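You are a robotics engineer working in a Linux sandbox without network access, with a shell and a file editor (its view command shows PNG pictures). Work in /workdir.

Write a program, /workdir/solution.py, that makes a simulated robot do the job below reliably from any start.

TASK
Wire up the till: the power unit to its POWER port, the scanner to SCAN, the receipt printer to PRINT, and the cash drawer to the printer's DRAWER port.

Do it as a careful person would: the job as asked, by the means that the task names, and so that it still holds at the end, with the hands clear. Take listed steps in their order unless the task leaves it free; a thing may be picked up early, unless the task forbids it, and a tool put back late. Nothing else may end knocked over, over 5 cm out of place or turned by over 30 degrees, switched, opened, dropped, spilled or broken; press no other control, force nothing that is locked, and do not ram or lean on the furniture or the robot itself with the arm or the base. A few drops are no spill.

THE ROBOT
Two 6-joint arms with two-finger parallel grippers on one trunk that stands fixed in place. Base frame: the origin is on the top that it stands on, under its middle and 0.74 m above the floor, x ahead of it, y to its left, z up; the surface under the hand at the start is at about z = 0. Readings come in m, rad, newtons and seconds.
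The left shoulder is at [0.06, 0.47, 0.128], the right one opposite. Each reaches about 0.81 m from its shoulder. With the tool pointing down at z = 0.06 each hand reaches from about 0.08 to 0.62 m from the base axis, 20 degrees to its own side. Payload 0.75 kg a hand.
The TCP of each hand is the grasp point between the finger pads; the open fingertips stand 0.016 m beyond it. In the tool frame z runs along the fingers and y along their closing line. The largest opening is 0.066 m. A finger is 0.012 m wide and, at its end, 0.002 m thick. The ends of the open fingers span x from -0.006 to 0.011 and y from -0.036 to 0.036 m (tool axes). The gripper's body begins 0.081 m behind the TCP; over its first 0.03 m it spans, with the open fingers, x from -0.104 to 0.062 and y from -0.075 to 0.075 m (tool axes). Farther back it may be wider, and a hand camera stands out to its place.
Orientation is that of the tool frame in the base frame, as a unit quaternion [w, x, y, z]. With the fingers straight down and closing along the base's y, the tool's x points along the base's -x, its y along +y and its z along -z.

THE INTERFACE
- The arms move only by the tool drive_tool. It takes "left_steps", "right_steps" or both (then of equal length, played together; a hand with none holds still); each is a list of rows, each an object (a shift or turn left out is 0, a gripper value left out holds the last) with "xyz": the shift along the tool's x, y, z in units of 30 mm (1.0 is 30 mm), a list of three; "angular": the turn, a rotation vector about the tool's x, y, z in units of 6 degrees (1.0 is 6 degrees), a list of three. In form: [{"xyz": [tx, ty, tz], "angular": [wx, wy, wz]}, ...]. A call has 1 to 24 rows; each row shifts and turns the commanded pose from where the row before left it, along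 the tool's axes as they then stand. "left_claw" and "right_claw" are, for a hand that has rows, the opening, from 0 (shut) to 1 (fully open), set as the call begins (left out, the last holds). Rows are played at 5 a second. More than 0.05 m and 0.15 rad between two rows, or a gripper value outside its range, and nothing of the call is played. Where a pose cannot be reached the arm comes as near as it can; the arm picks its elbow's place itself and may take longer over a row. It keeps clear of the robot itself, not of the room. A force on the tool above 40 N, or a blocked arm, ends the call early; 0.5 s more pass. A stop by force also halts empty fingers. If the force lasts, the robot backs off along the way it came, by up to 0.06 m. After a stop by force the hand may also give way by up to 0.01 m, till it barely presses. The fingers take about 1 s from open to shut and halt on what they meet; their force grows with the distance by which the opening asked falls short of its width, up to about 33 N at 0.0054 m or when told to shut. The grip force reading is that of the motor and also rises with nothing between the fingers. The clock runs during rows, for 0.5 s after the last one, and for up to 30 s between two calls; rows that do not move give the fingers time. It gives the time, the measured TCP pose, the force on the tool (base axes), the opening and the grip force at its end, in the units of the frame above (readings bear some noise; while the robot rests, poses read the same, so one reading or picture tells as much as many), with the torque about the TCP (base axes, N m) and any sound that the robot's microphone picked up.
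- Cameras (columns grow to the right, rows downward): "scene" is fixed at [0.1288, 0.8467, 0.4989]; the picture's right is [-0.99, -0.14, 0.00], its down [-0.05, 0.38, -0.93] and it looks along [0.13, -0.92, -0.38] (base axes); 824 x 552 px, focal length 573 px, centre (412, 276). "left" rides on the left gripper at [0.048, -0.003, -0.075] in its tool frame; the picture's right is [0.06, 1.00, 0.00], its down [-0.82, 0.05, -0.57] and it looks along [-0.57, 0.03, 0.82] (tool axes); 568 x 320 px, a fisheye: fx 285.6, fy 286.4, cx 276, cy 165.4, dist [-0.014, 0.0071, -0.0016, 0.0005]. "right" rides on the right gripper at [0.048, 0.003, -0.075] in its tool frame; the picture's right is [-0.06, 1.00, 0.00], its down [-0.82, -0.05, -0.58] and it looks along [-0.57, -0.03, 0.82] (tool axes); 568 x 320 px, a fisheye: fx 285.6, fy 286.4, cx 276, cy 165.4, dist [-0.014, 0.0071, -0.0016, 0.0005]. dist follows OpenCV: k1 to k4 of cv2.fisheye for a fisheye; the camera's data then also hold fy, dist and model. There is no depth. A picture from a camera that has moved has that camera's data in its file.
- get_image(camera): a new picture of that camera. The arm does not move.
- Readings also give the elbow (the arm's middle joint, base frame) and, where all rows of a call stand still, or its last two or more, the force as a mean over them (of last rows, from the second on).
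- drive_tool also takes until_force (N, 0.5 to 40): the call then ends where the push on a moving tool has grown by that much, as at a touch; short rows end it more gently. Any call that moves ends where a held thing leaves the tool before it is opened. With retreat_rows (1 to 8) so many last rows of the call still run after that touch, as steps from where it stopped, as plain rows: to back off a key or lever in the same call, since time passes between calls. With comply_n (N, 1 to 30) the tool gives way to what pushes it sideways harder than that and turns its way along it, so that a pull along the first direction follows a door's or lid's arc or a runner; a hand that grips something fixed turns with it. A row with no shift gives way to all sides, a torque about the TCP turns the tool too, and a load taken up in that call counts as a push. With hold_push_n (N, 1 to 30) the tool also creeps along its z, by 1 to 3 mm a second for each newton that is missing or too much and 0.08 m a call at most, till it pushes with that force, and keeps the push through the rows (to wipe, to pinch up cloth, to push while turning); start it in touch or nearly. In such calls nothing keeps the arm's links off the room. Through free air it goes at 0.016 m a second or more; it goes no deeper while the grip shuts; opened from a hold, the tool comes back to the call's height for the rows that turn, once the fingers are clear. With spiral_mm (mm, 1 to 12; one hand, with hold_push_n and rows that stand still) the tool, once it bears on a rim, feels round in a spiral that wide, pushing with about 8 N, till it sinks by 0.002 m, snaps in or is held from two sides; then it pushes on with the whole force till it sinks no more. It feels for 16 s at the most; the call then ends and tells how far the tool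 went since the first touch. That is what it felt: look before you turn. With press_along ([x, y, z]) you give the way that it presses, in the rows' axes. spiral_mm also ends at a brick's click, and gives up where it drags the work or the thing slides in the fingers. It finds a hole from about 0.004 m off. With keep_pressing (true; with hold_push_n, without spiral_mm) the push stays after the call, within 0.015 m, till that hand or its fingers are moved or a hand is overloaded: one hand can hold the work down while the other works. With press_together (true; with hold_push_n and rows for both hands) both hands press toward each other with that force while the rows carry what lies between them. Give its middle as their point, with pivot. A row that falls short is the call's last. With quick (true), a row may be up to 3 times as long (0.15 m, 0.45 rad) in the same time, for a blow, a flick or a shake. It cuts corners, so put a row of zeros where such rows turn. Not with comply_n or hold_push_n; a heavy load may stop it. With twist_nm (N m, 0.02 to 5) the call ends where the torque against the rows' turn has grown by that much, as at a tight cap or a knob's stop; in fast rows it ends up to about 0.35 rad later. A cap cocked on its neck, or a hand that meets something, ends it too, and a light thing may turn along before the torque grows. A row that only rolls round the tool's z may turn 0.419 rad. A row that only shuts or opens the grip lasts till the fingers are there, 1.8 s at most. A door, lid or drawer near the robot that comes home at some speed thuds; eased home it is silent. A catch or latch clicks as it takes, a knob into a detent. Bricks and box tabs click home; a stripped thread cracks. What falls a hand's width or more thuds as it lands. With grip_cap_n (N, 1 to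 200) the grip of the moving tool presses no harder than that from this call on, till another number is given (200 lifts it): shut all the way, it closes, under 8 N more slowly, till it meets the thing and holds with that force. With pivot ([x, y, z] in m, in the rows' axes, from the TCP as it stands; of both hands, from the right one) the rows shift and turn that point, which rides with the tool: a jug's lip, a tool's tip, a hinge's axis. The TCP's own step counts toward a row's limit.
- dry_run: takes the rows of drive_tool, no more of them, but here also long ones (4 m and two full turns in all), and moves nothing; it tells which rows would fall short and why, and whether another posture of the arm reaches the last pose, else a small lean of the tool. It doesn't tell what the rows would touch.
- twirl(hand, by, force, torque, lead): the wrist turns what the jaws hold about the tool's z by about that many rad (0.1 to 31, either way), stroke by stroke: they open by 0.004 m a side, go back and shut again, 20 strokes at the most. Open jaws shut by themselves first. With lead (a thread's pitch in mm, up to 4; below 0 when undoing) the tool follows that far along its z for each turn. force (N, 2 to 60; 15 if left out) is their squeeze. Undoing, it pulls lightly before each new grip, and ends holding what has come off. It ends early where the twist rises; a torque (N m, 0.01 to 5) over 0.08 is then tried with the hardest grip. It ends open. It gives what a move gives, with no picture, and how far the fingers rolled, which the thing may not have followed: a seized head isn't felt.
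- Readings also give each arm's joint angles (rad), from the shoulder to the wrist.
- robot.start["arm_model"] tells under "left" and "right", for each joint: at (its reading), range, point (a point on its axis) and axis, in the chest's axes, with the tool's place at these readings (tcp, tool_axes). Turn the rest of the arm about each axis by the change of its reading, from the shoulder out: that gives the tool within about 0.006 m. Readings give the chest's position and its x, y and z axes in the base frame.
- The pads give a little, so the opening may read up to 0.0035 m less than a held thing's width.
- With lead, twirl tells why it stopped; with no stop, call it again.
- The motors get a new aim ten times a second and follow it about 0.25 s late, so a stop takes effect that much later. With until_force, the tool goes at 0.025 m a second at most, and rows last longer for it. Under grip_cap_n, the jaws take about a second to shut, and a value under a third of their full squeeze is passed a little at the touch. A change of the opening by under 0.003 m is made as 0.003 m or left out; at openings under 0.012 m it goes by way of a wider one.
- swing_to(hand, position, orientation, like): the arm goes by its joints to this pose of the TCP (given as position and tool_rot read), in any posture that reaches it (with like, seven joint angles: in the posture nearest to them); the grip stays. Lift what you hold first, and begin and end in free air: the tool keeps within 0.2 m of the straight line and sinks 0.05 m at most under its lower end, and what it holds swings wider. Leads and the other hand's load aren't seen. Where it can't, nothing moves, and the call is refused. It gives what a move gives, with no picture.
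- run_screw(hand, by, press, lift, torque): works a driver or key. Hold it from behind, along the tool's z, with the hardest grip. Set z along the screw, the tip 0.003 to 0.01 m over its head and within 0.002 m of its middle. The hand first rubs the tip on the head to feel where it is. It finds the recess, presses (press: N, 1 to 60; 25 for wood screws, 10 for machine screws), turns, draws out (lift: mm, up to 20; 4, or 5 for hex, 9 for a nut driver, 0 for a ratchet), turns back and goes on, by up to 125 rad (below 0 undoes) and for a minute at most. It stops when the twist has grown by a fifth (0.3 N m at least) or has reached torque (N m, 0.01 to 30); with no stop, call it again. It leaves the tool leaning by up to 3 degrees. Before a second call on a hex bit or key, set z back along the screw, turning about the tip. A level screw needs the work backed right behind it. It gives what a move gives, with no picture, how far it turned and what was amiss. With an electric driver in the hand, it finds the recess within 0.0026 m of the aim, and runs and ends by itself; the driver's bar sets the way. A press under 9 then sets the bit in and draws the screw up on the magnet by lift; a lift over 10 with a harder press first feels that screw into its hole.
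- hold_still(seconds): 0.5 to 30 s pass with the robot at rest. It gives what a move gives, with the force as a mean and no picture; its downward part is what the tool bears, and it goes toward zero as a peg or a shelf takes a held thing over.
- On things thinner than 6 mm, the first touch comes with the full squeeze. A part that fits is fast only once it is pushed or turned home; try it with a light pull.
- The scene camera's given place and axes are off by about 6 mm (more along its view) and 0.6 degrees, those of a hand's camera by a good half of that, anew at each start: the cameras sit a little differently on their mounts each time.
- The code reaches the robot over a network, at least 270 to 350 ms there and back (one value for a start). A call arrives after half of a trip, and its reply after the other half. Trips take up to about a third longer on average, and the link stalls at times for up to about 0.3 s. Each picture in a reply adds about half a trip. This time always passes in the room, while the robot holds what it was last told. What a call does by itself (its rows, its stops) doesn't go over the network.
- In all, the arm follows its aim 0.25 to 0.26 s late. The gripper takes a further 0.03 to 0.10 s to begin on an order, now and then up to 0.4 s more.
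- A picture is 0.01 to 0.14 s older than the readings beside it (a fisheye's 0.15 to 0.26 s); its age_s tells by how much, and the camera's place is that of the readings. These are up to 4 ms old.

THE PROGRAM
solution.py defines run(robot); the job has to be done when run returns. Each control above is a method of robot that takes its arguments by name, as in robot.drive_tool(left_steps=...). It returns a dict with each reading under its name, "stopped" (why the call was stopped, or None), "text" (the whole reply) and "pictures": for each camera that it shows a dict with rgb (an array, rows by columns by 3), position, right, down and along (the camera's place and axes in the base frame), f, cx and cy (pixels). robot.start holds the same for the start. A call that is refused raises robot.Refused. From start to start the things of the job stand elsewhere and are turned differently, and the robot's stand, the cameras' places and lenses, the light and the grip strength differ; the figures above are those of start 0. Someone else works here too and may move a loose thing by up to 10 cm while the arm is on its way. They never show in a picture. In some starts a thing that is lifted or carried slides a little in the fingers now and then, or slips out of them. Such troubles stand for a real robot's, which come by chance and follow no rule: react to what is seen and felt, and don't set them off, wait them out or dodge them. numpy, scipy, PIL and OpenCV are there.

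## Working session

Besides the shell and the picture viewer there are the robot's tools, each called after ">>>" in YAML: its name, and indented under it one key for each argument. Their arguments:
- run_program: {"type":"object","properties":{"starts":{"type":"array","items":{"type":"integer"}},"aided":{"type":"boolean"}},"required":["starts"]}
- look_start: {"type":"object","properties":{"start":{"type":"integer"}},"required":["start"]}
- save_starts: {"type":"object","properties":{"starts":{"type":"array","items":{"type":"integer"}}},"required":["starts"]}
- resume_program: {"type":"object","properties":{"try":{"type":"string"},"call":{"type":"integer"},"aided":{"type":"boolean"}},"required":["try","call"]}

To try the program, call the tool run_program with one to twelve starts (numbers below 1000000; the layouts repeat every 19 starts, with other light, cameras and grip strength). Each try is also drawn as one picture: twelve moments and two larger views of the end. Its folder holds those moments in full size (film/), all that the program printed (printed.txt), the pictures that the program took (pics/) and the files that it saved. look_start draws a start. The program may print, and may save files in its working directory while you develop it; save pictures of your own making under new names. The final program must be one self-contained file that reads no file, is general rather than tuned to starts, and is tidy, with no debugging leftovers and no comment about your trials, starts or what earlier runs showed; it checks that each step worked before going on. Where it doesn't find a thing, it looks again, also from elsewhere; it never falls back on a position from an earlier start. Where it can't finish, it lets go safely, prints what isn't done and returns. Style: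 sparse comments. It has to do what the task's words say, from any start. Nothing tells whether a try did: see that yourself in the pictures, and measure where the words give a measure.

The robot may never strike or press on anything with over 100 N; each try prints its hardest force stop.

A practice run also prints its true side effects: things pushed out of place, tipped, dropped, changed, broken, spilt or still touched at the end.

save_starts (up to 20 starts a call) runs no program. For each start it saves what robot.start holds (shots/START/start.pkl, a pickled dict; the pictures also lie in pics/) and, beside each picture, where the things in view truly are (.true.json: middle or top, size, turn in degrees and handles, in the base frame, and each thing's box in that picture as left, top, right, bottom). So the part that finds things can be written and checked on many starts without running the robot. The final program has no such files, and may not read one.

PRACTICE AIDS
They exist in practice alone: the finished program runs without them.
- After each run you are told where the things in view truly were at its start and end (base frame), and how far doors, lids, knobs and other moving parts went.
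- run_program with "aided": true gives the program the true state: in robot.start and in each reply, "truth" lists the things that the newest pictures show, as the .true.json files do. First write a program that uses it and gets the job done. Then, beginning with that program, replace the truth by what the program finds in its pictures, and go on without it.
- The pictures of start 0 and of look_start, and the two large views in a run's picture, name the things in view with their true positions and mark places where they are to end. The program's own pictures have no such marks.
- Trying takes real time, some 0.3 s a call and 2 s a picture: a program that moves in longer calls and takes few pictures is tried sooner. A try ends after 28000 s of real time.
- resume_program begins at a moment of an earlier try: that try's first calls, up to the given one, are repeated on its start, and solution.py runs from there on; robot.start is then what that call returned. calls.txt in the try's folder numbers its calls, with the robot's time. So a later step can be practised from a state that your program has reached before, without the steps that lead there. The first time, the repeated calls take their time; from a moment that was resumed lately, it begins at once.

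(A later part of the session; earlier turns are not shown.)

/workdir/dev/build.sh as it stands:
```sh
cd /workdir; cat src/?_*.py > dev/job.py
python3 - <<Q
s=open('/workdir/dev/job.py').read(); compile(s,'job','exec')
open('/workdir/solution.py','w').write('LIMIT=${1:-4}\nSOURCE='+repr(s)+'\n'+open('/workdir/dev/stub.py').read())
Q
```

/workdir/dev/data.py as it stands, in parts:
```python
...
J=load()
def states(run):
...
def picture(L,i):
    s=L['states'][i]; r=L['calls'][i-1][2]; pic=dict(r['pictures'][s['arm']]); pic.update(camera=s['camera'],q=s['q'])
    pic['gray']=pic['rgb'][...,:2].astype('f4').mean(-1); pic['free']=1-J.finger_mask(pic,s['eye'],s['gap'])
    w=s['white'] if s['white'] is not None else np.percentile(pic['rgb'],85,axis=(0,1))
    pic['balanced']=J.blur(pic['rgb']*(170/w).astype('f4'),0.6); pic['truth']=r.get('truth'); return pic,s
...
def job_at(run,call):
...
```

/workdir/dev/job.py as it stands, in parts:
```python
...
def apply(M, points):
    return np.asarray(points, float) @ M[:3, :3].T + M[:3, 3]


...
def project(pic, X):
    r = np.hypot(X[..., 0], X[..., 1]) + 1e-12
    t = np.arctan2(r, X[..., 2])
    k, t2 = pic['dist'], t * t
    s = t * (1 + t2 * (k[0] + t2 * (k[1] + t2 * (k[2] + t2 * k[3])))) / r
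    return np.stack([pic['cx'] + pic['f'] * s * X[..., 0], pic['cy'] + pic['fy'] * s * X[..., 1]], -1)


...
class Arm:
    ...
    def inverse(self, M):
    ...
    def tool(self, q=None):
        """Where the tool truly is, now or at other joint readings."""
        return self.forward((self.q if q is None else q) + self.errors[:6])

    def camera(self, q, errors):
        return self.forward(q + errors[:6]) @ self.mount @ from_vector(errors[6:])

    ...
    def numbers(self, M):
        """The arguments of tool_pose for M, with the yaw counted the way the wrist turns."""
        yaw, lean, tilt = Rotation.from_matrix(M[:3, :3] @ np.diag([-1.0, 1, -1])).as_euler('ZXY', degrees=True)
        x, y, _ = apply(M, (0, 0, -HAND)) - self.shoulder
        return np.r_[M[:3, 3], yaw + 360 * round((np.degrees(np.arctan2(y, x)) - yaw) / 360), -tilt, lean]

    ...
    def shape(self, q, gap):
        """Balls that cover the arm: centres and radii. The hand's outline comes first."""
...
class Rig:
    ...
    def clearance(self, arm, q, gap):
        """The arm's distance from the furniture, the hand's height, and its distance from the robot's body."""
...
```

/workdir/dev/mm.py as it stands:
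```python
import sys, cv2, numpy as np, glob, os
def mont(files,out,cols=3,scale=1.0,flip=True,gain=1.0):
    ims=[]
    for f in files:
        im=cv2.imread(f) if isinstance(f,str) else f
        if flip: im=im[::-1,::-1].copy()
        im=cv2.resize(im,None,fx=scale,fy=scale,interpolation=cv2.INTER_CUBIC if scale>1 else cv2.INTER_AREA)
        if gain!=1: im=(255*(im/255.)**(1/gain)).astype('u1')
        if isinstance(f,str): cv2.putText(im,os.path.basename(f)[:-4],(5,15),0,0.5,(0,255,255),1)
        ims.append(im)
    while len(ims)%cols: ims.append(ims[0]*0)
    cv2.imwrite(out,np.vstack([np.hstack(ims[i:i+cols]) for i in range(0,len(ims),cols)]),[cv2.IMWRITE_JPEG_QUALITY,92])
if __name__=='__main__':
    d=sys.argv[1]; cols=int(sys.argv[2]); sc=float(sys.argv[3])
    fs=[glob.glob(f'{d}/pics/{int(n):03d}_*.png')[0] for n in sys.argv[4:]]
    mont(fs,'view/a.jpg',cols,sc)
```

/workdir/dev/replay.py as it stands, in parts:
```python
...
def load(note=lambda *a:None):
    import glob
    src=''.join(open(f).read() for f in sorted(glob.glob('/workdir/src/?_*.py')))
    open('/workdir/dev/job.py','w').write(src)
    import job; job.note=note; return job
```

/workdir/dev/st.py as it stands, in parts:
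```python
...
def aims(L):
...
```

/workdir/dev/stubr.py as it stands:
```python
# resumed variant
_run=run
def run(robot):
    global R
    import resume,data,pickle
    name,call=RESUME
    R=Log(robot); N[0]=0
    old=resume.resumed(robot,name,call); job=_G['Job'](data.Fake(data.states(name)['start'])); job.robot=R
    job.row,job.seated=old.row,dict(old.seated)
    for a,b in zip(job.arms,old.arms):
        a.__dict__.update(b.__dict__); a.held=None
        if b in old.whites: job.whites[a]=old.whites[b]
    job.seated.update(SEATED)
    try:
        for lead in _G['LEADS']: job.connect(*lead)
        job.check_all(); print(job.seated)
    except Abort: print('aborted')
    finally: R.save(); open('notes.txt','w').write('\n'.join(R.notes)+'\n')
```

```bash
cd /workdir/dev; awk -F'[][]' '$2>=540 && $2<=630' ../runs/057_start322/notes.txt | cut -c1-220; sed -n 555,600p ../runs/057_start322/calls.txt | cut -c1-150; cat ../src/d_arm.py
```

```text
[541] port PRINTER
[541] home False [-3.5 -0.4 -0.1 -0.3  2.1 -0.1] 0.1618
[541] home True [-3.7 -1.3  0.1 -3.8 -5.6 -6.1] 0.2059
[543] port PRINTER
[543] home False [-5.9 -0.1 -0.1 -0.1  3.8 -0.1] 0.1774
[543] home True [  -3.3   -1.5   -3.4   -1.7 -207.8  -12.5] 0.2239
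[545] port PRINTER
[545] home False [-10.2   0.    0.   -0.4 -23.5   0.4] 0.2542
[545] home True [  -3.6   -1.4   -3.6    2.5 -124.3  -11.8] 0.3065
[545] TROUBLE no plug is home in PRINTER
[547] port DRAWER
[547] home False [ 0.  -0.1 -0.4  1.2 21.4 -6.1] 1
[549] port LOCK
[549] home False [-0.3  0.1 -0.4 -0.2 19.5  4.1] 1
[553] options [(15.9, 'l', [0.191, -0.012], 50, 'PRINTER'), (7.7, 'r', [0.191, -0.012], 50, 'PRINTER')]
[557] grasp black PRINTER right [191.6 -11.6   7.8] 48.97 2.803 [49. 32.  0.]
[560] hover [  2.5  -1.4  -1.   10.9 -19.7   2.7] 0.7875
[563] descent [1.  0.3 0.3] [-0.4 -4.1  1.2]
[564] gap 0.0139
[565] SIDE
[576] TROUBLE the plug is not where it was seen
[580] options [(37.0, 'l', [0.195, -0.011], 45, 'PRINTER'), (34.9, 'r', [0.195, -0.011], 45, 'PRINTER')]
[588] TROUBLE the plug is not where it was seen
[610] options [(24.2, 'l', [-0.03, 0.01], 3, 'PRINTER'), (22.7, 'r', [-0.03, 0.01], 3, 'PRINTER')]
[628] TROUBLE the plug is not where it was seen
555 1034.0 s get_image
556 1038.0 s drive_tool
557 1038.3 s get_image
558 1042.9 s drive_tool
559 1045.3 s drive_tool
560 1045.6 s get_image
561 1047.2 s drive_tool
562 1048.8 s drive_tool
563 1050.4 s drive_tool
564 1052.4 s drive_tool
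565 1054.0 s drive_tool
566 1055.4 s drive_tool
567 1057.1 s drive_tool
568 1058.8 s drive_tool
569 1061.2 s drive_tool
570 1061.5 s get_image
571 1065.9 s drive_tool
572 1066.2 s get_image
573 1071.5 s drive_tool
574 1071.8 s get_image
575 1078.0 s drive_tool
576 1078.3 s get_image
577 1082.7 s drive_tool
578 1083.0 s get_image
579 1085.3 s drive_tool
580 1085.6 s get_image
581 1089.4 s drive_tool
582 1089.7 s get_image
583 1093.5 s drive_tool
584 1093.8 s get_image
585 1099.2 s drive_tool
586 1099.5 s get_image
587 1105.0 s drive_tool
588 1105.3 s get_image
589 1110.3 s drive_tool
590 1110.6 s get_image
591 1112.7 s drive_tool
592 1113.0 s get_image
593 1116.0 s drive_tool
594 1116.3 s get_image
595 1119.4 s drive_tool
596 1123.2 s drive_tool
597 1123.5 s get_image
598 1128.1 s drive_tool
599 1132.1 s drive_tool
600 1132.4 s get_image
# ---------------------------------------------------------------- the arms
UPPER_ARM, FOREARM, HAND = np.array([0.05955, 0, 0.3]), 0.3, 0.1997
JOINT_LOW = np.array([-3.0, -1.75, 0.5, -2.95, 0.2, -2.98])
JOINT_HIGH = np.array([3.0, 1.18, 3.03, 2.95, 2.13, 2.98])
STIFFNESS = np.array([65, 250, 200, 70, 100, 50.0])
ERROR_SPREAD = np.array([15, 10, 10, 50, 20, 60, 3.5, 3.5, 3.5, 4, 4, 4]) / 1000
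OPEN = 0.066

# Outline of the hand in tool axes (mm); the fingers' y is counted from their inner face.
FINGER = np.array([(-4, 2, 16), (8, 2, 16), (-11, 8, 0), (14, 8, 0), (-17, 14, -15), (20, 14, -15),
                   (-24, 20, -28), (26, 20, -28), (0, 22, -30), (-30, 26, -42), (32, 26, -42), (0, 27, -45),
                   (-22, 28, -60), (22, 28, -60)]) / 1000
PALM = np.array([(x, y, z) for y in range(-76, 77, 19) for x, z in ((-30, -100), (30, -100), (-20, -80), (20, -80))]
                + [(x, y, -80) for y in (-76, 76) for x in (-10, 0, 10)]
                + [(x, y, z) for y in (-22, 0, 22) for x, z in ((-112, -122), (-104, -108), (-95, -95), (-62, -110))]
                + [(55, 0, -75), (63, 0, -87)] + [(x, 0, z) for x in (-10, 10) for z in (0, -12, -24)]) / 1000


class Arm:
    """Kinematics of one arm, with what has been learnt of its errors."""

    def __init__(self, name, start):
        self.name = name
        self.side = 1 if name == 'right' else -1
        self.shoulder = np.array([0.06, -0.47 * self.side, 0.128])
        self.errors = np.zeros(12)
        self.read(start)
        self.aim = self.q.copy()
        self.slack = np.zeros(6)
        self.mount = inv(self.forward(self.q)) @ camera_pose(start['pictures'][name])
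        self.eye = None
        self.held = None

    def read(self, reply):
        R = Rotation.from_quat(np.roll(reply[self.name + '_tool_rot'], -1)).as_matrix()
        self.q = self.inverse(frame(R, reply[self.name + '_position']))
        if self.q is None:
            self.q = np.delete(reply[self.name + '_joint angles'], 2)
        self.force = np.array(reply[self.name + '_ft_force'])
        self.gap = reply[self.name + '_finger_gap']

    def links(self, q):
        upper = rot(2, self.side * q[0]) @ rot(1, q[1])
        fore = upper @ rot(1, q[2])
        elbow = self.shoulder + upper @ UPPER_ARM
        wrist = elbow + FOREARM * fore[:, 2]
        R = fore @ rot(2, self.side * q[3]) @ rot(1, q[4]) @ rot(2, self.side * q[5])
        return frame(R, wrist + HAND * R[:, 2]), wrist, elbow, self.shoulder + UPPER_ARM[2] * upper[:, 2]

    def forward(self, q):
        return self.links(q)[0]

    def inverse(self, M):
        w = M[:3, 3] - HAND * M[:3, 2] - self.shoulder
        r, d, upper = np.hypot(w[0], w[1]), norm(w), norm(UPPER_ARM)
        cosine = (upper ** 2 + d ** 2 - FOREARM ** 2) / (2 * upper * d)
        if abs(cosine) > 1:
            return None
        azimuth, a = np.arctan2(w[1], w[0]), np.arctan2(r, w[2]) - np.arccos(cosine)
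        lift = a - np.arctan2(UPPER_ARM[0], UPPER_ARM[2])
        fore = np.arctan2(r - upper * np.sin(a), w[2] - upper * np.cos(a))
        W = (rot(2, azimuth) @ rot(1, fore)).T @ M[:3, :3]
        return np.array([self.side * azimuth, lift, fore - lift, self.side * np.arctan2(W[1, 2], W[0, 2]),
                         np.arccos(np.clip(W[2, 2], -1, 1)), self.side * np.arctan2(W[2, 1], -W[2, 0])])

    def tool(self, q=None):
        """Where the tool truly is, now or at other joint readings."""
        return self.forward((self.q if q is None else q) + self.errors[:6])

    def camera(self, q, errors):
        return self.forward(q + errors[:6]) @ self.mount @ from_vector(errors[6:])

    def camera_in_tool(self):
        return self.mount @ from_vector(self.errors[6:])

    def rates(self, q):
        """The tool's shift and turn in base axes for each joint."""
        back = frame(self.forward(q)[:3, :3].T)
        return jacobian(lambda v: to_vector(self.forward(v) @ back), q)[1]

    def sticking(self):
        """How far each joint's aim can run ahead before the joint follows."""
        return np.array([4, 2 + 20 * norm((self.links(self.q)[1] - self.shoulder)[:2]), 7, 2.5, 2.2, 4]) / 1000

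    def joints_for(self, M, leeway=0.0):
        """The joint readings that truly put the tool at M, or None."""
        q = self.inverse(M)
        if q is not None:
            q = q - self.errors[:6]
            if np.all(q > JOINT_LOW - leeway) and np.all(q < JOINT_HIGH + leeway):
                return q
        return None

    def numbers(self, M):
        """The arguments of tool_pose for M, with the yaw counted the way the wrist turns."""
        yaw, lean, tilt = Rotation.from_matrix(M[:3, :3] @ np.diag([-1.0, 1, -1])).as_euler('ZXY', degrees=True)
        x, y, _ = apply(M, (0, 0, -HAND)) - self.shoulder
        return np.r_[M[:3, 3], yaw + 360 * round((np.degrees(np.arctan2(y, x)) - yaw) / 360), -tilt, lean]

    def line(self, start, goal, step):
        """Joint readings along a straight move of the tool, or None."""
        a, b = self.numbers(start), self.numbers(goal)
        count = int(max(norm(b[:3] - a[:3]) / step, norm(b[3:] - a[3:]) / (220 * step))) + 1
        path = [self.joints_for(tool_pose(*n), 0.03) for n in np.linspace(a, b, count + 1)]
        if any(q is None for q in path) or abs(np.diff(path, axis=0)).max() > 0.6:
            return None
        return path[1:]

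    def swing(self, a, b):
        """Joint readings evenly between a and b, close enough to be rows."""
        poses = [self.forward(q) for q in np.linspace(a, b, 7)]
        steps = np.array([to_vector(inv(A) @ B) for A, B in zip(poses, poses[1:])])
        count = int(6 * max(norm(steps[:, :3], axis=1).max() / 0.035, norm(steps[:, 3:], axis=1).max() / 0.13)) + 1
        return list(np.linspace(a, b, count + 1)[1:])

    def rows(self, start, path):
        poses = [self.forward(q) for q in [start] + list(path)]
        steps = [to_vector(inv(A) @ B) for A, B in zip(poses, poses[1:])]
        return [{'xyz': list(v[:3] / 0.03), 'angular': list(v[3:] / np.radians(6))} for v in steps]

    def shape(self, q, gap):
        """Balls that cover the arm: centres and radii. The hand's outline comes first."""
        M, wrist, elbow, top = self.links(q + self.errors[:6])
        finger = FINGER + [0, gap / 2, 0]
        hand = apply(M, np.vstack([finger, finger * [1, -1, 1], PALM]))
        fore = np.vstack([apply(M, [(0, 0, -0.125), (0, 0, -0.165)]), np.linspace(wrist, elbow, 7)])
        across = 0.045 * rot(2, self.side * q[0])[:, 1]
        beam = [top + across, top - across, elbow + across, elbow - across]
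        return np.vstack([hand, fore, beam]), np.r_[np.zeros(len(hand)), np.full(len(fore), 0.037), np.full(4, 0.013)]
```

```bash
cd /workdir/dev; cat stub.py; cat rb.sh; cat mv.py; ls
```

```text
import sys,time,traceback; sys.path.insert(0,'/workdir/dev')
from log import Log
import numpy as np
np.set_printoptions(suppress=True,precision=1,linewidth=200,legacy='1.25')
R=None; N=[0]
class Abort(BaseException): pass
def note(*a):
    s=f'[{len(R.calls)}] '+' '.join(('%.4g'%x if isinstance(x,float) else str(x)) for x in a); R.notes.append(s)
    if a[0]=='TROUBLE':
        print(s[:90]); N[0]+=1
        if N[0]>=LIMIT: raise Abort()
_G={'note':note}
exec(compile(SOURCE,'job','exec'),_G)
import hook; hook.attach(_G,lambda:R)
def run(robot):
    global R; R=Log(robot); t=time.process_time(); t0=time.time(); N[0]=0
    try: _G['run'](R)
    except Abort: print('aborted')
    finally:
        R.save(); open('notes.txt','w').write('\n'.join(R.notes)+'\n'); print('cpu',round(time.process_time()-t),'real',round(time.time()-t0))
# rb.sh RUN CALL [seated dict] [limit]
cd /workdir; sh dev/build.sh ${4:-5}; (echo "RESUME=('$1',$2); SEATED=${3:-dict()}"; cat dev/stubr.py) >> solution.py
"""mv.py cols scale run:call ..."""
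import sys,glob,pickle,cv2,numpy as np; sys.path.insert(0,'/workdir/dev')
from mm import mont
ims=[]; last=None
for a in sys.argv[3:]:
    r,cs=a.split(':'); r=r if '_' in r else r.replace('.','_start')
    L=pickle.load(open(f'/workdir/runs/{r}/log.pkl','rb'))
    for i in map(int,cs.split(',')):
        while L['calls'][i-1][0]!='get_image': i-=1
        for nm,p in L['calls'][i-1][2]['pictures'].items():
            im=p['rgb'][::-1,::-1,::-1].copy(); cv2.putText(im,f'{r} {i} {nm[0]}',(5,20),0,.7,(0,255,255),2); ims.append(im)
mont(ims,'/workdir/view/a.jpg',int(sys.argv[1]),float(sys.argv[2]),flip=False)
__pycache__
aims.py
al.pkl
ba.pkl
ba.py
build.sh
c1.py
cal_189.pkl
cal_208.pkl
clean.py
cmpf.py
cmpv.py
cv.py
data.py
dbg1.py
dbg2.py
e1.py
e2.py
e3.py
e4.py
e5.py
e6.py
e7.py
e_now.py
e_roll.py
e_roll2.py
e_roll3.py
ed.py
em.pkl
em.py
ends.py
exp_head.py
face.py
final.py
final_v1.py
final_v2.py
final_v3.py
fm.py
fo.py
fv.py
glob_.py
gs.py
gs2.py
h1.py
hd.py
heldset.py
hf1.py
hf2.py
hf3.py
hf4.py
holds.py
hook.py
hs.py
hv.py
hz.py
job.py
job_031.py
k1.py
k2.py
kin.py
log.py
lp.py
lz.py
mm.py
mont.py
mv.py
nt.sh
obs.pkl
ov.py
pl.py
plan.py
plug.py
ps.py
pulls.py
pv.py
rb.sh
replay.py
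resume.py
rx.sh
sl.py
st.py
stem1.py
stub.py
stubr.py
stubr2.py
stubx.py
sv.py
t1.py
t10.py
t2.py
t3.py
t4.py
t5.py
t6.py
t7.py
t8.py
t9.py
t_g.py
t_pp.py
t_pp2.py
t_roll.py
t_roll2.py
t_s.py
top.py
tx.py
u1.py
u10.py
u2.py
u3.py
u4.py
u5.py
u6.py
u7.py
u8.pkl
u8.py
u9.py
v1.py
v2.py
v3.py
v4.py
v5.py
v6.py
v6b.py
vl.py
x1.py
x10.py
x10b.py
x1a.py
x2.py
x3.py
x4.py
x5.py
x6.py
x7.py
x8.py
x8b.py
x9.py
xb.sh
```

```bash
cd /workdir/dev; cat log.py replay.py stubr.py; python3 mv.py 3 0.9 057.322:557,560,570,572,574,576,578,580,584
```

```text
import pickle
class Log:
    """Wraps the robot and records everything."""
    def __init__(s,robot): s._r=robot; s.start=robot.start; s.Refused=robot.Refused; s.calls=[]; s.notes=[]; s.states={}
    def __getattr__(s,n):
        f=getattr(s._r,n)
        def g(**k):
            r=f(**k); c=dict(r)
            if 'pictures' in c: c['pictures']={a:dict(b) for a,b in c['pictures'].items()}
            s.calls.append((n,k,c)); return r
        return g
    def save(s):
        st={k:v for k,v in s.start.items()}
        pickle.dump(dict(start=st,calls=s.calls,notes=s.notes,states=s.states),open('log.pkl','wb'))
"""Replays a log against the current source as long as the calls agree in kind."""
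import sys,pickle,numpy as np,time
np.set_printoptions(suppress=True,precision=1,linewidth=200)
class End(BaseException): pass
class Replay:
    class Refused(Exception): pass
    def __init__(s,run,upto=10**9):
        s.L=pickle.load(open(f'/workdir/runs/{run}/log.pkl','rb')); s.start=s.L['start']; s.i=0; s.upto=min(upto,len(s.L['calls']))
    def __getattr__(s,n):
        def g(**k):
            if s.i>=s.upto or s.L['calls'][s.i][0]!=n: raise End(f'{s.i} {n}')
            s.i+=1; return s.L['calls'][s.i-1][2]
        return g
def load(note=lambda *a:None):
    import glob
    src=''.join(open(f).read() for f in sorted(glob.glob('/workdir/src/?_*.py')))
    open('/workdir/dev/job.py','w').write(src)
    import job; job.note=note; return job
# resumed variant
_run=run
def run(robot):
    global R
    import resume,data,pickle
    name,call=RESUME
    R=Log(robot); N[0]=0
    old=resume.resumed(robot,name,call); job=_G['Job'](data.Fake(data.states(name)['start'])); job.robot=R
    job.row,job.seated=old.row,dict(old.seated)
    for a,b in zip(job.arms,old.arms):
        a.__dict__.update(b.__dict__); a.held=None
        if b in old.whites: job.whites[a]=old.whites[b]
    job.seated.update(SEATED)
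    try:
        for lead in _G['LEADS']: job.connect(*lead)
        job.check_all(); print(job.seated)
    except Abort: print('aborted')
    finally: R.save(); open('notes.txt','w').write('\n'.join(R.notes)+'\n')
```

View /workdir/view/a.jpg

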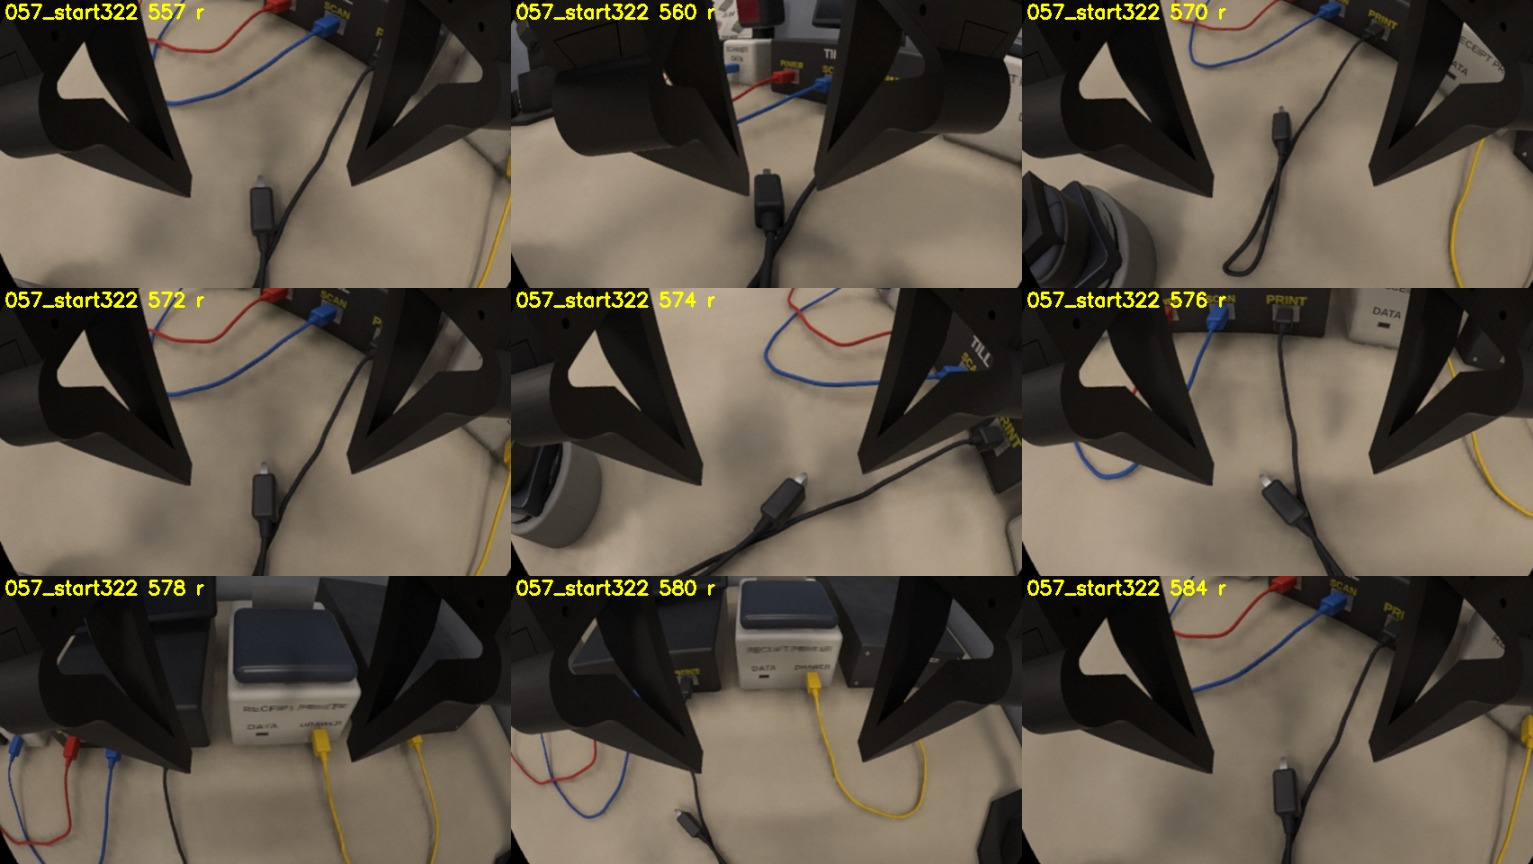

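```bash
cd /workdir/dev; cat data.py resume.py hook.py | head -90; python3 - <<'Q'
import pickle,numpy as np
np.set_printoptions(suppress=True,precision=3,linewidth=200)
L=pickle.load(open('/workdir/runs/057_start360/log.pkl','rb'))
for i in range(163,172):
    n,k,r=L['calls'][i]
    print(i+1,n,{a:(len(b) if isinstance(b,list) else b) for a,b in k.items()},r.get('stopped'),np.array(r.get('left_position',[0])),np.array(r.get('left_tool_rot',[0])),np.array(r.get('left_ft_force',[0])),np.array(r.get('left_joint angles',[0])))
print(L['calls'][167][2]['text'])
Q
```

```text
import sys,os,pickle,glob; sys.path.insert(0,'/workdir/dev')
from replay import *
import hook,cv2
J=load()
def states(run):
    L=pickle.load(open(f'/workdir/runs/{run}/log.pkl','rb'))
    if 'states' not in L:
        from log import Log
        t=open(f'/workdir/runs/{run}/solution.py').read(); G0={}; exec(t[:t.index('\nimport sys,time')],G0)
        G={'note':lambda *a:None}; exec(G0['SOURCE'],G); R=Log(Replay(run)); hook.attach(G,lambda:R)
        try: G['run'](R)
        except End as e: print('end',e)
        L['states']=R.states; pickle.dump(L,open(f'/workdir/runs/{run}/log.pkl','wb'))
    return L
def picture(L,i):
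    s=L['states'][i]; r=L['calls'][i-1][2]; pic=dict(r['pictures'][s['arm']]); pic.update(camera=s['camera'],q=s['q'])
    pic['gray']=pic['rgb'][...,:2].astype('f4').mean(-1); pic['free']=1-J.finger_mask(pic,s['eye'],s['gap'])
    w=s['white'] if s['white'] is not None else np.percentile(pic['rgb'],85,axis=(0,1))
    pic['balanced']=J.blur(pic['rgb']*(170/w).astype('f4'),0.6); pic['truth']=r.get('truth'); return pic,s
def draw(pic,Ms,scale=3,centre=None,half=70):
    im=np.clip(pic['balanced'][...,::-1],0,255).astype('u1'); im=(255*(im/255)**.6).astype('u1'); im=cv2.resize(im,None,fx=scale,fy=scale,interpolation=cv2.INTER_CUBIC)
    for M,c in Ms:
        _,uv,_=J.plug_outline(pic,J.inv(pic['camera'])@M)
        for p in uv: cv2.circle(im,tuple(((p+.5)*scale).astype(int).tolist()),1,c,-1)
    if centre is not None:
        u=(J.project(pic,J.apply(J.inv(pic['camera']),centre))+.5)*scale
        im=cv2.getRectSubPix(im,(2*half*scale,2*half*scale),tuple(map(float,u)))
    return im[::-1,::-1].copy()
class Fake:
    class Refused(Exception): pass
    def __init__(s,st): s.start=st
    def dry_run(s,**k): return {'text':''}
def job_at(run,call):
    L=states(run); job=J.Job(Fake(L['start']))
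    r=next(c[2] for c in L['calls'][:call][::-1] if c[0]=='drive_tool')
    for a in job.arms: a.read(r); a.aim=a.q.copy()
    for i,s in L['states'].items():
        if i>call: break
        a=getattr(job,s['arm']); a.errors=s['errors']; a.held=s['held']; job.row=s['row']; job.seated=s['seated']
        if s['held'] is not None: job.pictures=[]
        elif s['caller']=='scan': job.pictures.append(picture(L,i)[0])
    job.pictures=job.pictures[-4:]
    for pic in job.pictures: pic['plugs']={c:J.find_plugs(pic,c,job.row[0,3]-.003) for c in J.TIP}
    return job,L
from data import *
import st
def resumed(robot,run,call):
    job,L=job_at(run,call); job.robot=robot
    for i,a,P,r in st.aims(L):
        if i>call: break
        arm=getattr(job,a.name); arm.aim=a.q.copy() if r['stopped'] else a.inverse(P[-1])
    for i,s in L['states'].items():
        if i<=call and s['white'] is not None: job.whites[getattr(job,s['arm'])]=s['white']
    return job
import numpy as np
def attach(G,get):
    look=G['Rig'].look
    def wrapped(self,arm):
        pic=look(self,arm); R=get()
        R.states[len(R.calls)]=dict(arm=arm.name,q=pic['q'],camera=pic['camera'],gap=arm.gap,eye=arm.camera_in_tool(),row=self.row.copy(),white=self.whites.get(arm),
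            held=None if arm.held is None else arm.held.copy(),errors=arm.errors.copy(),mount=arm.mount,seated=dict(self.seated),caller=__import__('sys')._getframe(1).f_code.co_name)
        return pic
    G['Rig'].look=wrapped
164 drive_tool {'left_steps': 7} None [0.302 0.318 0.145] [ 0.     0.852 -0.523  0.002] [ 1.5 -2.2 -0.6] [ 0.56  -0.202  0.     2.075  0.002  1.264  2.599]
165 drive_tool {'left_steps': 4, 'left_claw': 1.0} None [0.347 0.319 0.096] [ 0.001  0.855 -0.519 -0.002] [-3.8  0.9  0. ] [ 0.482 -0.01   0.     2.042  0.003  1.114  2.531]
166 get_image {'camera': 'left'} None [0] [0] [0] [0]
167 drive_tool {'left_steps': 3, 'left_claw': 0.2727272727272727} None [0.348 0.319 0.096] [ 0.001  0.855 -0.518 -0.002] [-4.1  2.3 -0.5] [ 0.48  -0.007  0.     2.039  0.003  1.115  2.531]
168 drive_tool {'left_steps': 6} stopped in row 6 (left hand): the force on the tool passed its limit at 40 N (the readings are from after the stop); the commanded pose is now the measured one [0.337 0.316 0.101] [-0.044  0.801 -0.593 -0.066] [-0.8  0.   2.1] [ 0.567  0.033  0.     1.977 -0.101  1.258  2.471]
169 drive_tool {'left_steps': 2} None [0.335 0.318 0.145] [-0.043  0.801 -0.592 -0.072] [-0.2  0.  -2.6] [ 0.567 -0.019  0.     1.885 -0.096  1.414  2.457]
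170 drive_tool {'left_steps': 17, 'left_claw': 1.0} None [0.284 0.175 0.218] [0.005 0.028 1.    0.003] [-2.2  3.5 -2.9] [ 0.927  0.037  0.     1.56  -0.01   1.545  0.871]
171 get_image {'camera': 'left'} None [0] [0] [0] [0]
172 drive_tool {'left_steps': 12, 'left_claw': 1.0} None [0.332 0.24  0.155] [ 0.004 -0.584  0.812  0.001] [ 4.4 -3.5  0.2] [ 0.705  0.017  0.     1.796 -0.007  1.328  1.951]
time: 302.5
left_position: [0.3367, 0.3163, 0.1009]
left_tool_rot: [-0.044, 0.801, -0.593, -0.066]
left_ft_force: [-0.8, 0.0, 2.1]
left_moment: [-0.12, -0.29, 0.11]
left_finger_gap: 0.0183
left_finger_force: 0.1
left_joint angles: [0.567, 0.033, 0.0, 1.977, -0.101, 1.258, 2.471]
left_elbow: [0.1188, 0.433, 0.426]
right_position: [0.2894, -0.4504, 0.2166]
right_tool_rot: [-0.024, 0.007, 1.0, 0.012]
right_ft_force: [-0.7, -0.5, -0.3]
right_moment: [0.01, 0.01, -0.02]
right_finger_gap: 0.0659
right_finger_force: 0.0
right_joint angles: [0.061, -0.394, 0.0, 2.004, 0.028, 1.58, 0.075]
right_elbow: [-0.0001, -0.474, 0.428]
left joints allow a turn about the tool's z of: [5.411, -0.524]
chest position: [-0.0001, -0.0001, 0.1279]
chest axes: [[1.0, -0.0001, 0.0], [0.0001, 1.0, 0.0], [0.0, 0.0, 1.0]]
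stops so far: 1, the hardest at 40 N
stopped in row 6 (left hand): the force on the tool passed its limit at 40 N (the readings are from after the stop); the commanded pose is now the measured one
```

```bash
cd /workdir/dev; cat > w1.py <<'Q'
from data import *
import st
np.set_printoptions(suppress=True,precision=1,linewidth=200)
run=sys.argv[1]; call=int(sys.argv[2])
job,L=job_at(run,call-1)
for i,a,P,r in st.aims(L):
    if i==call:
        arm=getattr(job,a.name)
        for M in P:
            q=a.inverse(M); c,rad=arm.shape(q,arm.gap)
            x,y,_=J.apply(J.inv(job.row),c).T[:,:,None]
            x0,x1,y0,y1,top=J.FURNITURE.T
            out=np.stack([np.maximum(x0-x,x-x1),np.maximum(y0-y,y-y1),c[:,2:]-top])
            room=(J.norm(np.maximum(out,0),axis=0)+np.minimum(out.max(0),0))-rad[:,None]
            k,f=np.unravel_index(room.argmin(),room.shape)
            print(arm.numbers(arm.tool(q))*[1000,1000,1000,1,1,1],job.clearance(arm,q,arm.gap)*1000,'pt',k,J.apply(J.inv(arm.tool(q)),c[k])*1000,'row',np.r_[x[k],y[k],c[k,2]]*1000,'f',f)
        print('row',job.row[:3,3]*1000)
Q
python3 w1.py 057_start360 168;python3 w1.py 057_start360 198; cat st.py | head -30; ls ../runs/057_start360/film
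```

```text
[344.6 302.1  98.9 114.5   1.6  -0.3] [  7.8  82.6 166.6] pt 35 [ 20. -57. -80.] row [ 20.5 228.8 178.6] f 2
[334.9 283.8 101.2 107.7   3.2  -0.5] [  9.5  84.6 174.7] pt 31 [ 20. -76. -80.] row [ 29.3 206.8 180.5] f 2
[324.2 266.1 103.5 100.9   4.9  -0.5] [ 11.2  86.8 183. ] pt 31 [ 20. -76. -80.] row [ 18.1 177.6 182.2] f 2
[312.4 249.  106.   94.2   6.6  -0.5] [ 17.7  89.1 191.2] pt 66 [ 10. -76. -80.] row [  3.8 159.1 184.9] f 2
[299.5 232.6 108.6  87.6   8.3  -0.3] [ 31.2  91.6 199.2] pt 30 [-20. -76. -80.] row [ -9.8 161.3 191.1] f 2
[285.6 216.9 111.4  81.   10.   -0. ] [ 52.5  94.3 202.6] pt 30 [-20. -76. -80.] row [-23.8 134.5 193.7] f 2
row [386.2  76.3  31.6]
[344.3 302.9  98.6 114.1   1.6  -0.3] [  7.6  82.4 166.5] pt 35 [ 20. -57. -80.] row [ 20.3 229.2 178.3] f 2
[334.8 284.5 100.9 107.4   3.3  -0.4] [  9.2  84.4 174.6] pt 31 [ 20. -76. -80.] row [ 29.2 207.1 180.2] f 2
[324.1 266.7 103.4 100.7   4.9  -0.5] [ 11.   86.6 182.9] pt 31 [ 20. -76. -80.] row [ 18.  177.9 182. ] f 2
[312.4 249.5 105.9  94.1   6.6  -0.4] [ 17.6  89.  191.1] pt 66 [ 10. -76. -80.] row [  3.7 159.5 184.8] f 2
[299.6 233.  108.6  87.5   8.3  -0.3] [ 31.1  91.6 199.1] pt 30 [-20. -76. -80.] row [ -9.7 161.7 191. ] f 2
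[285.7 217.2 111.4  81.   10.    0. ] [ 52.2  94.3 202.4] pt 30 [-20. -76. -80.] row [-23.7 134.9 193.7] f 2
row [386.2  76.3  31.6]
from data import *
from scipy.spatial.transform import Rotation as Ro
import collections
def aims(L):
    A={n:J.Arm(n,L['start']) for n in('left','right')}; C={n:a.forward(a.q) for n,a in A.items()}
    for i,(n,k,r) in enumerate(L['calls'],1):
        if n!='drive_tool': continue
        for nm,a in A.items():
            a.read(r)
            if nm+'_steps' in k:
                P=[]
                for row in k[nm+'_steps']: C[nm]=C[nm]@J.from_vector(np.r_[np.array(row.get('xyz',(0,0,0)))*.03,np.array(row.get('angular',(0,0,0)))*np.radians(6)]); P.append(C[nm])
                yield i,a,P,r
            if r['stopped']: C[nm]=a.forward(a.q)
if __name__=='__main__':
  for run in sys.argv[1:]:
    L=states(run); N=collections.defaultdict(str)
    for s in L['notes']:
        w=s.split()
        if w[1] in('press','stop','depth'): N[int(w[0][1:-1])]=' '.join(w[1:4])
    for i,a,P,r in aims(L):
        lag=[(a.inverse(p)-a.q) for p in P]; d=[J.norm((p-a.forward(a.q))[:3,3]) for p in P]
        snap='snap' in r['text']
        if snap: print(run[9:],i,'SNAP',N[i])
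        elif r['stopped'] or abs(lag[-1]).max()>.125: print(run[9:],i,a.name[0],N[i],[round(l[0],3) for l in np.array(lag).tolist()][-5:],'%.3f %.3f'%(abs(lag[-1][1:]).max(),d[-1]),(r['stopped'] or '')[:45])
00_0s.png
01_40s.png
02_94s.png
03_136s.png
04_192s.png
05_296s.png
06_413s.png
07_636s.png
08_747s.png
09_876s.png
10_1078s.png
11_1197s.png
```

```bash
cd /workdir/dev; python3 - <<'Q'
import cv2
a=cv2.imread('/workdir/runs/057_start360/film/05_296s.png'); b=cv2.imread('/workdir/runs/057_start360/film/06_413s.png'); print(a.shape)
import numpy as np
cv2.imwrite('/workdir/view/a.jpg',np.hstack([a,b]))
Q
```

```text
(400, 640, 3)
```

View /workdir/view/a.jpg

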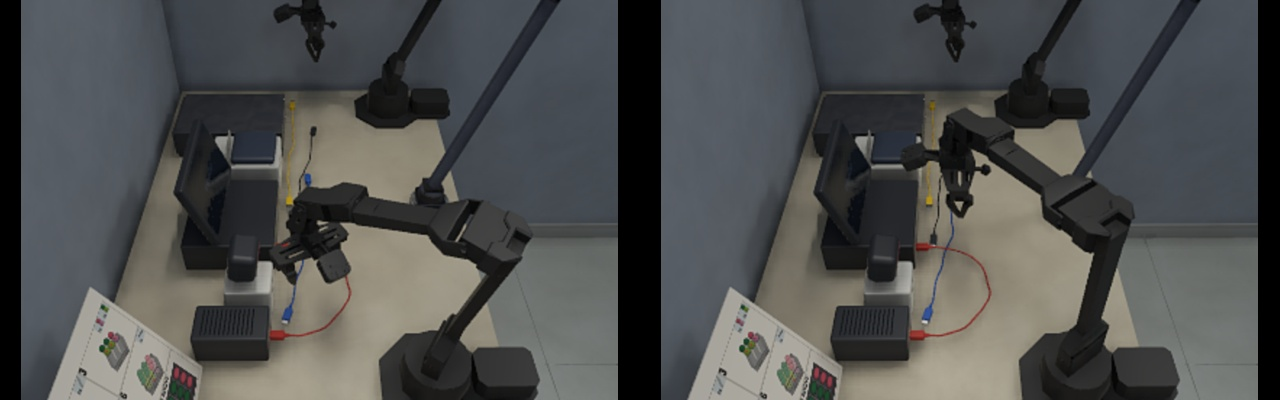

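```bash
cd /workdir/dev; cat > w2.py <<'Q'
from data import *
from mm import mont
run=sys.argv[1]; L=states(run)
last=L['states'][max(L['states'])]; row=last['row']
ims=[]
cands=[]
for i,s in L['states'].items():
    pic=dict(L['calls'][i-1][2]['pictures'][s['arm']]); pic['camera']=s['camera']
    if i<36: continue
    P=J.apply(row,np.array([[0.03,0.195,0.171-0.032]])); c=J.apply(J.inv(s['camera']),P)
    uv=J.project(pic,c)[0]
    if c[0,2]>0 and 20<uv[0]<548 and 8<uv[1]<312:
        pic,_=picture(L,i)
        if pic['free'][int(uv[1]),int(uv[0])]: cands.append(i)
print(cands)
for i in cands[:int(sys.argv[2])]:
    pic,s=picture(L,i); sc=2
    im=np.clip(pic['balanced'][...,::-1],0,255).astype('u1'); im=(255*(im/255)**.5).astype('u1'); im=cv2.resize(im,None,fx=sc,fy=sc,interpolation=cv2.INTER_CUBIC)
    for x0,x1,y0,y1,h in J.FURNITURE[[1,2]]:
        h-=row[2,3]
        for a,b in (((x0,y0,h),(x0,y1,h)),((x0,y0,h),(x1,y0,h)),((x0,y1,h),(x1,y1,h)),((x1,y0,h),(x1,y1,h)),((x0,y0,0),(x0,y0,h)),((x0,y1,0),(x0,y1,h))):
            uv=J.project(pic,J.apply(J.inv(pic['camera'])@row,np.linspace(a,b,14)))
            for p in uv: cv2.circle(im,tuple(((p+.5)*sc).astype(int).tolist()),1,(0,255,0),-1)
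    u=(J.project(pic,J.apply(J.inv(pic['camera'])@row,np.array([0.03,0.195,0.11])))+.5)*sc
    im=cv2.getRectSubPix(im,(380,380),tuple(map(float,u)))[::-1,::-1].copy(); cv2.putText(im,str(i),(5,20),0,.7,(0,255,255),2); ims.append(im)
mont(ims,'/workdir/view/a.jpg',4,1,flip=False)
Q
python3 w2.py 057_start360 8
```

```text
[181, 201, 211, 221, 251, 261, 281, 291, 301, 311, 321, 558]
```

View /workdir/view/a.jpg

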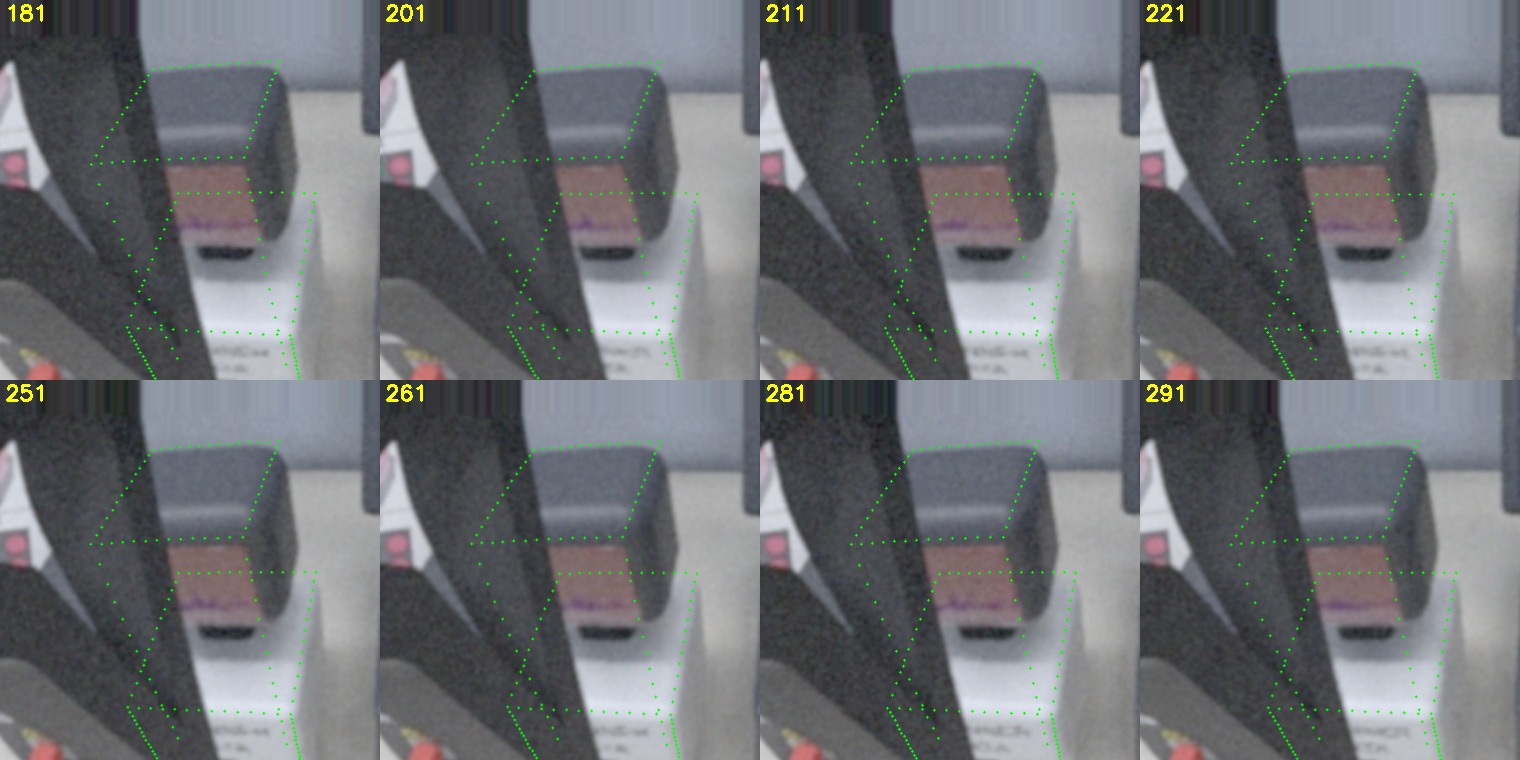

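```bash
cd /workdir/dev; cat > w2.py <<'Q'
from data import *
from mm import mont
ims=[]; seen=[]
BOXES=np.array(eval(sys.argv[1]))/1000
for run in sys.argv[2:]:
  L=states(run)
  last=L['states'][max(L['states'])]; row=last['row']; job,_=job_at(run,60)
  for i,s in L['states'].items():
    pic=dict(L['calls'][i-1][2]['pictures'][s['arm']]); a=getattr(job,s['arm']); cam=a.camera(s['q'],a.errors)
    P=J.apply(row,np.array([[0.02,0.195,0.16-0.032],[0.03,0.225,0.165-0.032],[0.03,0.165,0.165-0.032]])); c=J.apply(J.inv(cam),P)
    uv=J.project(pic,c)
    ok=(c[:,2]>0)&(uv[:,0]>5)&(uv[:,0]<563)&(uv[:,1]>3)&(uv[:,1]<317)
    if not ok.any(): continue
    pic,_=picture(L,i); pic['camera']=cam
    if sum(pic['free'][int(v),int(u)] for u,v in uv[ok])<2: continue
    p=J.apply(J.inv(row),cam[:3,3])
    if any(J.norm(p-q)<0.04 for q in seen): continue
    seen.append(p); sc=2
    im=np.clip(pic['balanced'][...,::-1],0,255).astype('u1'); im=(255*(im/255)**.5).astype('u1'); im=cv2.resize(im,None,fx=sc,fy=sc,interpolation=cv2.INTER_CUBIC)
    for x0,x1,y0,y1,h in BOXES:
        h-=row[2,3]
        for a,b in (((x0,y0,h),(x0,y1,h)),((x0,y0,h),(x1,y0,h)),((x0,y1,h),(x1,y1,h)),((x1,y0,h),(x1,y1,h)),((x0,y0,0.06),(x0,y0,h)),((x0,y1,0.06),(x0,y1,h)),((x1,y0,0.06),(x1,y0,h)),((x1,y1,0.06),(x1,y1,h))):
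            uv=J.project(pic,J.apply(J.inv(pic['camera'])@row,np.linspace(a,b,14)))
            for p_ in uv: cv2.circle(im,tuple(((p_+.5)*sc).astype(int).tolist()),1,(0,255,0),-1)
    u=(J.project(pic,J.apply(J.inv(pic['camera'])@row,np.array([0.03,0.195,0.11])))+.5)*sc
    im=cv2.getRectSubPix(im,(380,380),tuple(map(float,u)))[::-1,::-1].copy(); cv2.putText(im,f'{run[9:]} {i} {(p*1000).round()}',(5,20),0,.5,(0,255,255),1); ims.append(im)
print(len(ims))
mont(ims[:12],'/workdir/view/a.jpg',4,1,flip=False)
Q
python3 w2.py "[(14,90,163,227,171)]" 057_start360 057_start322 057_start227
```

```text
7
```

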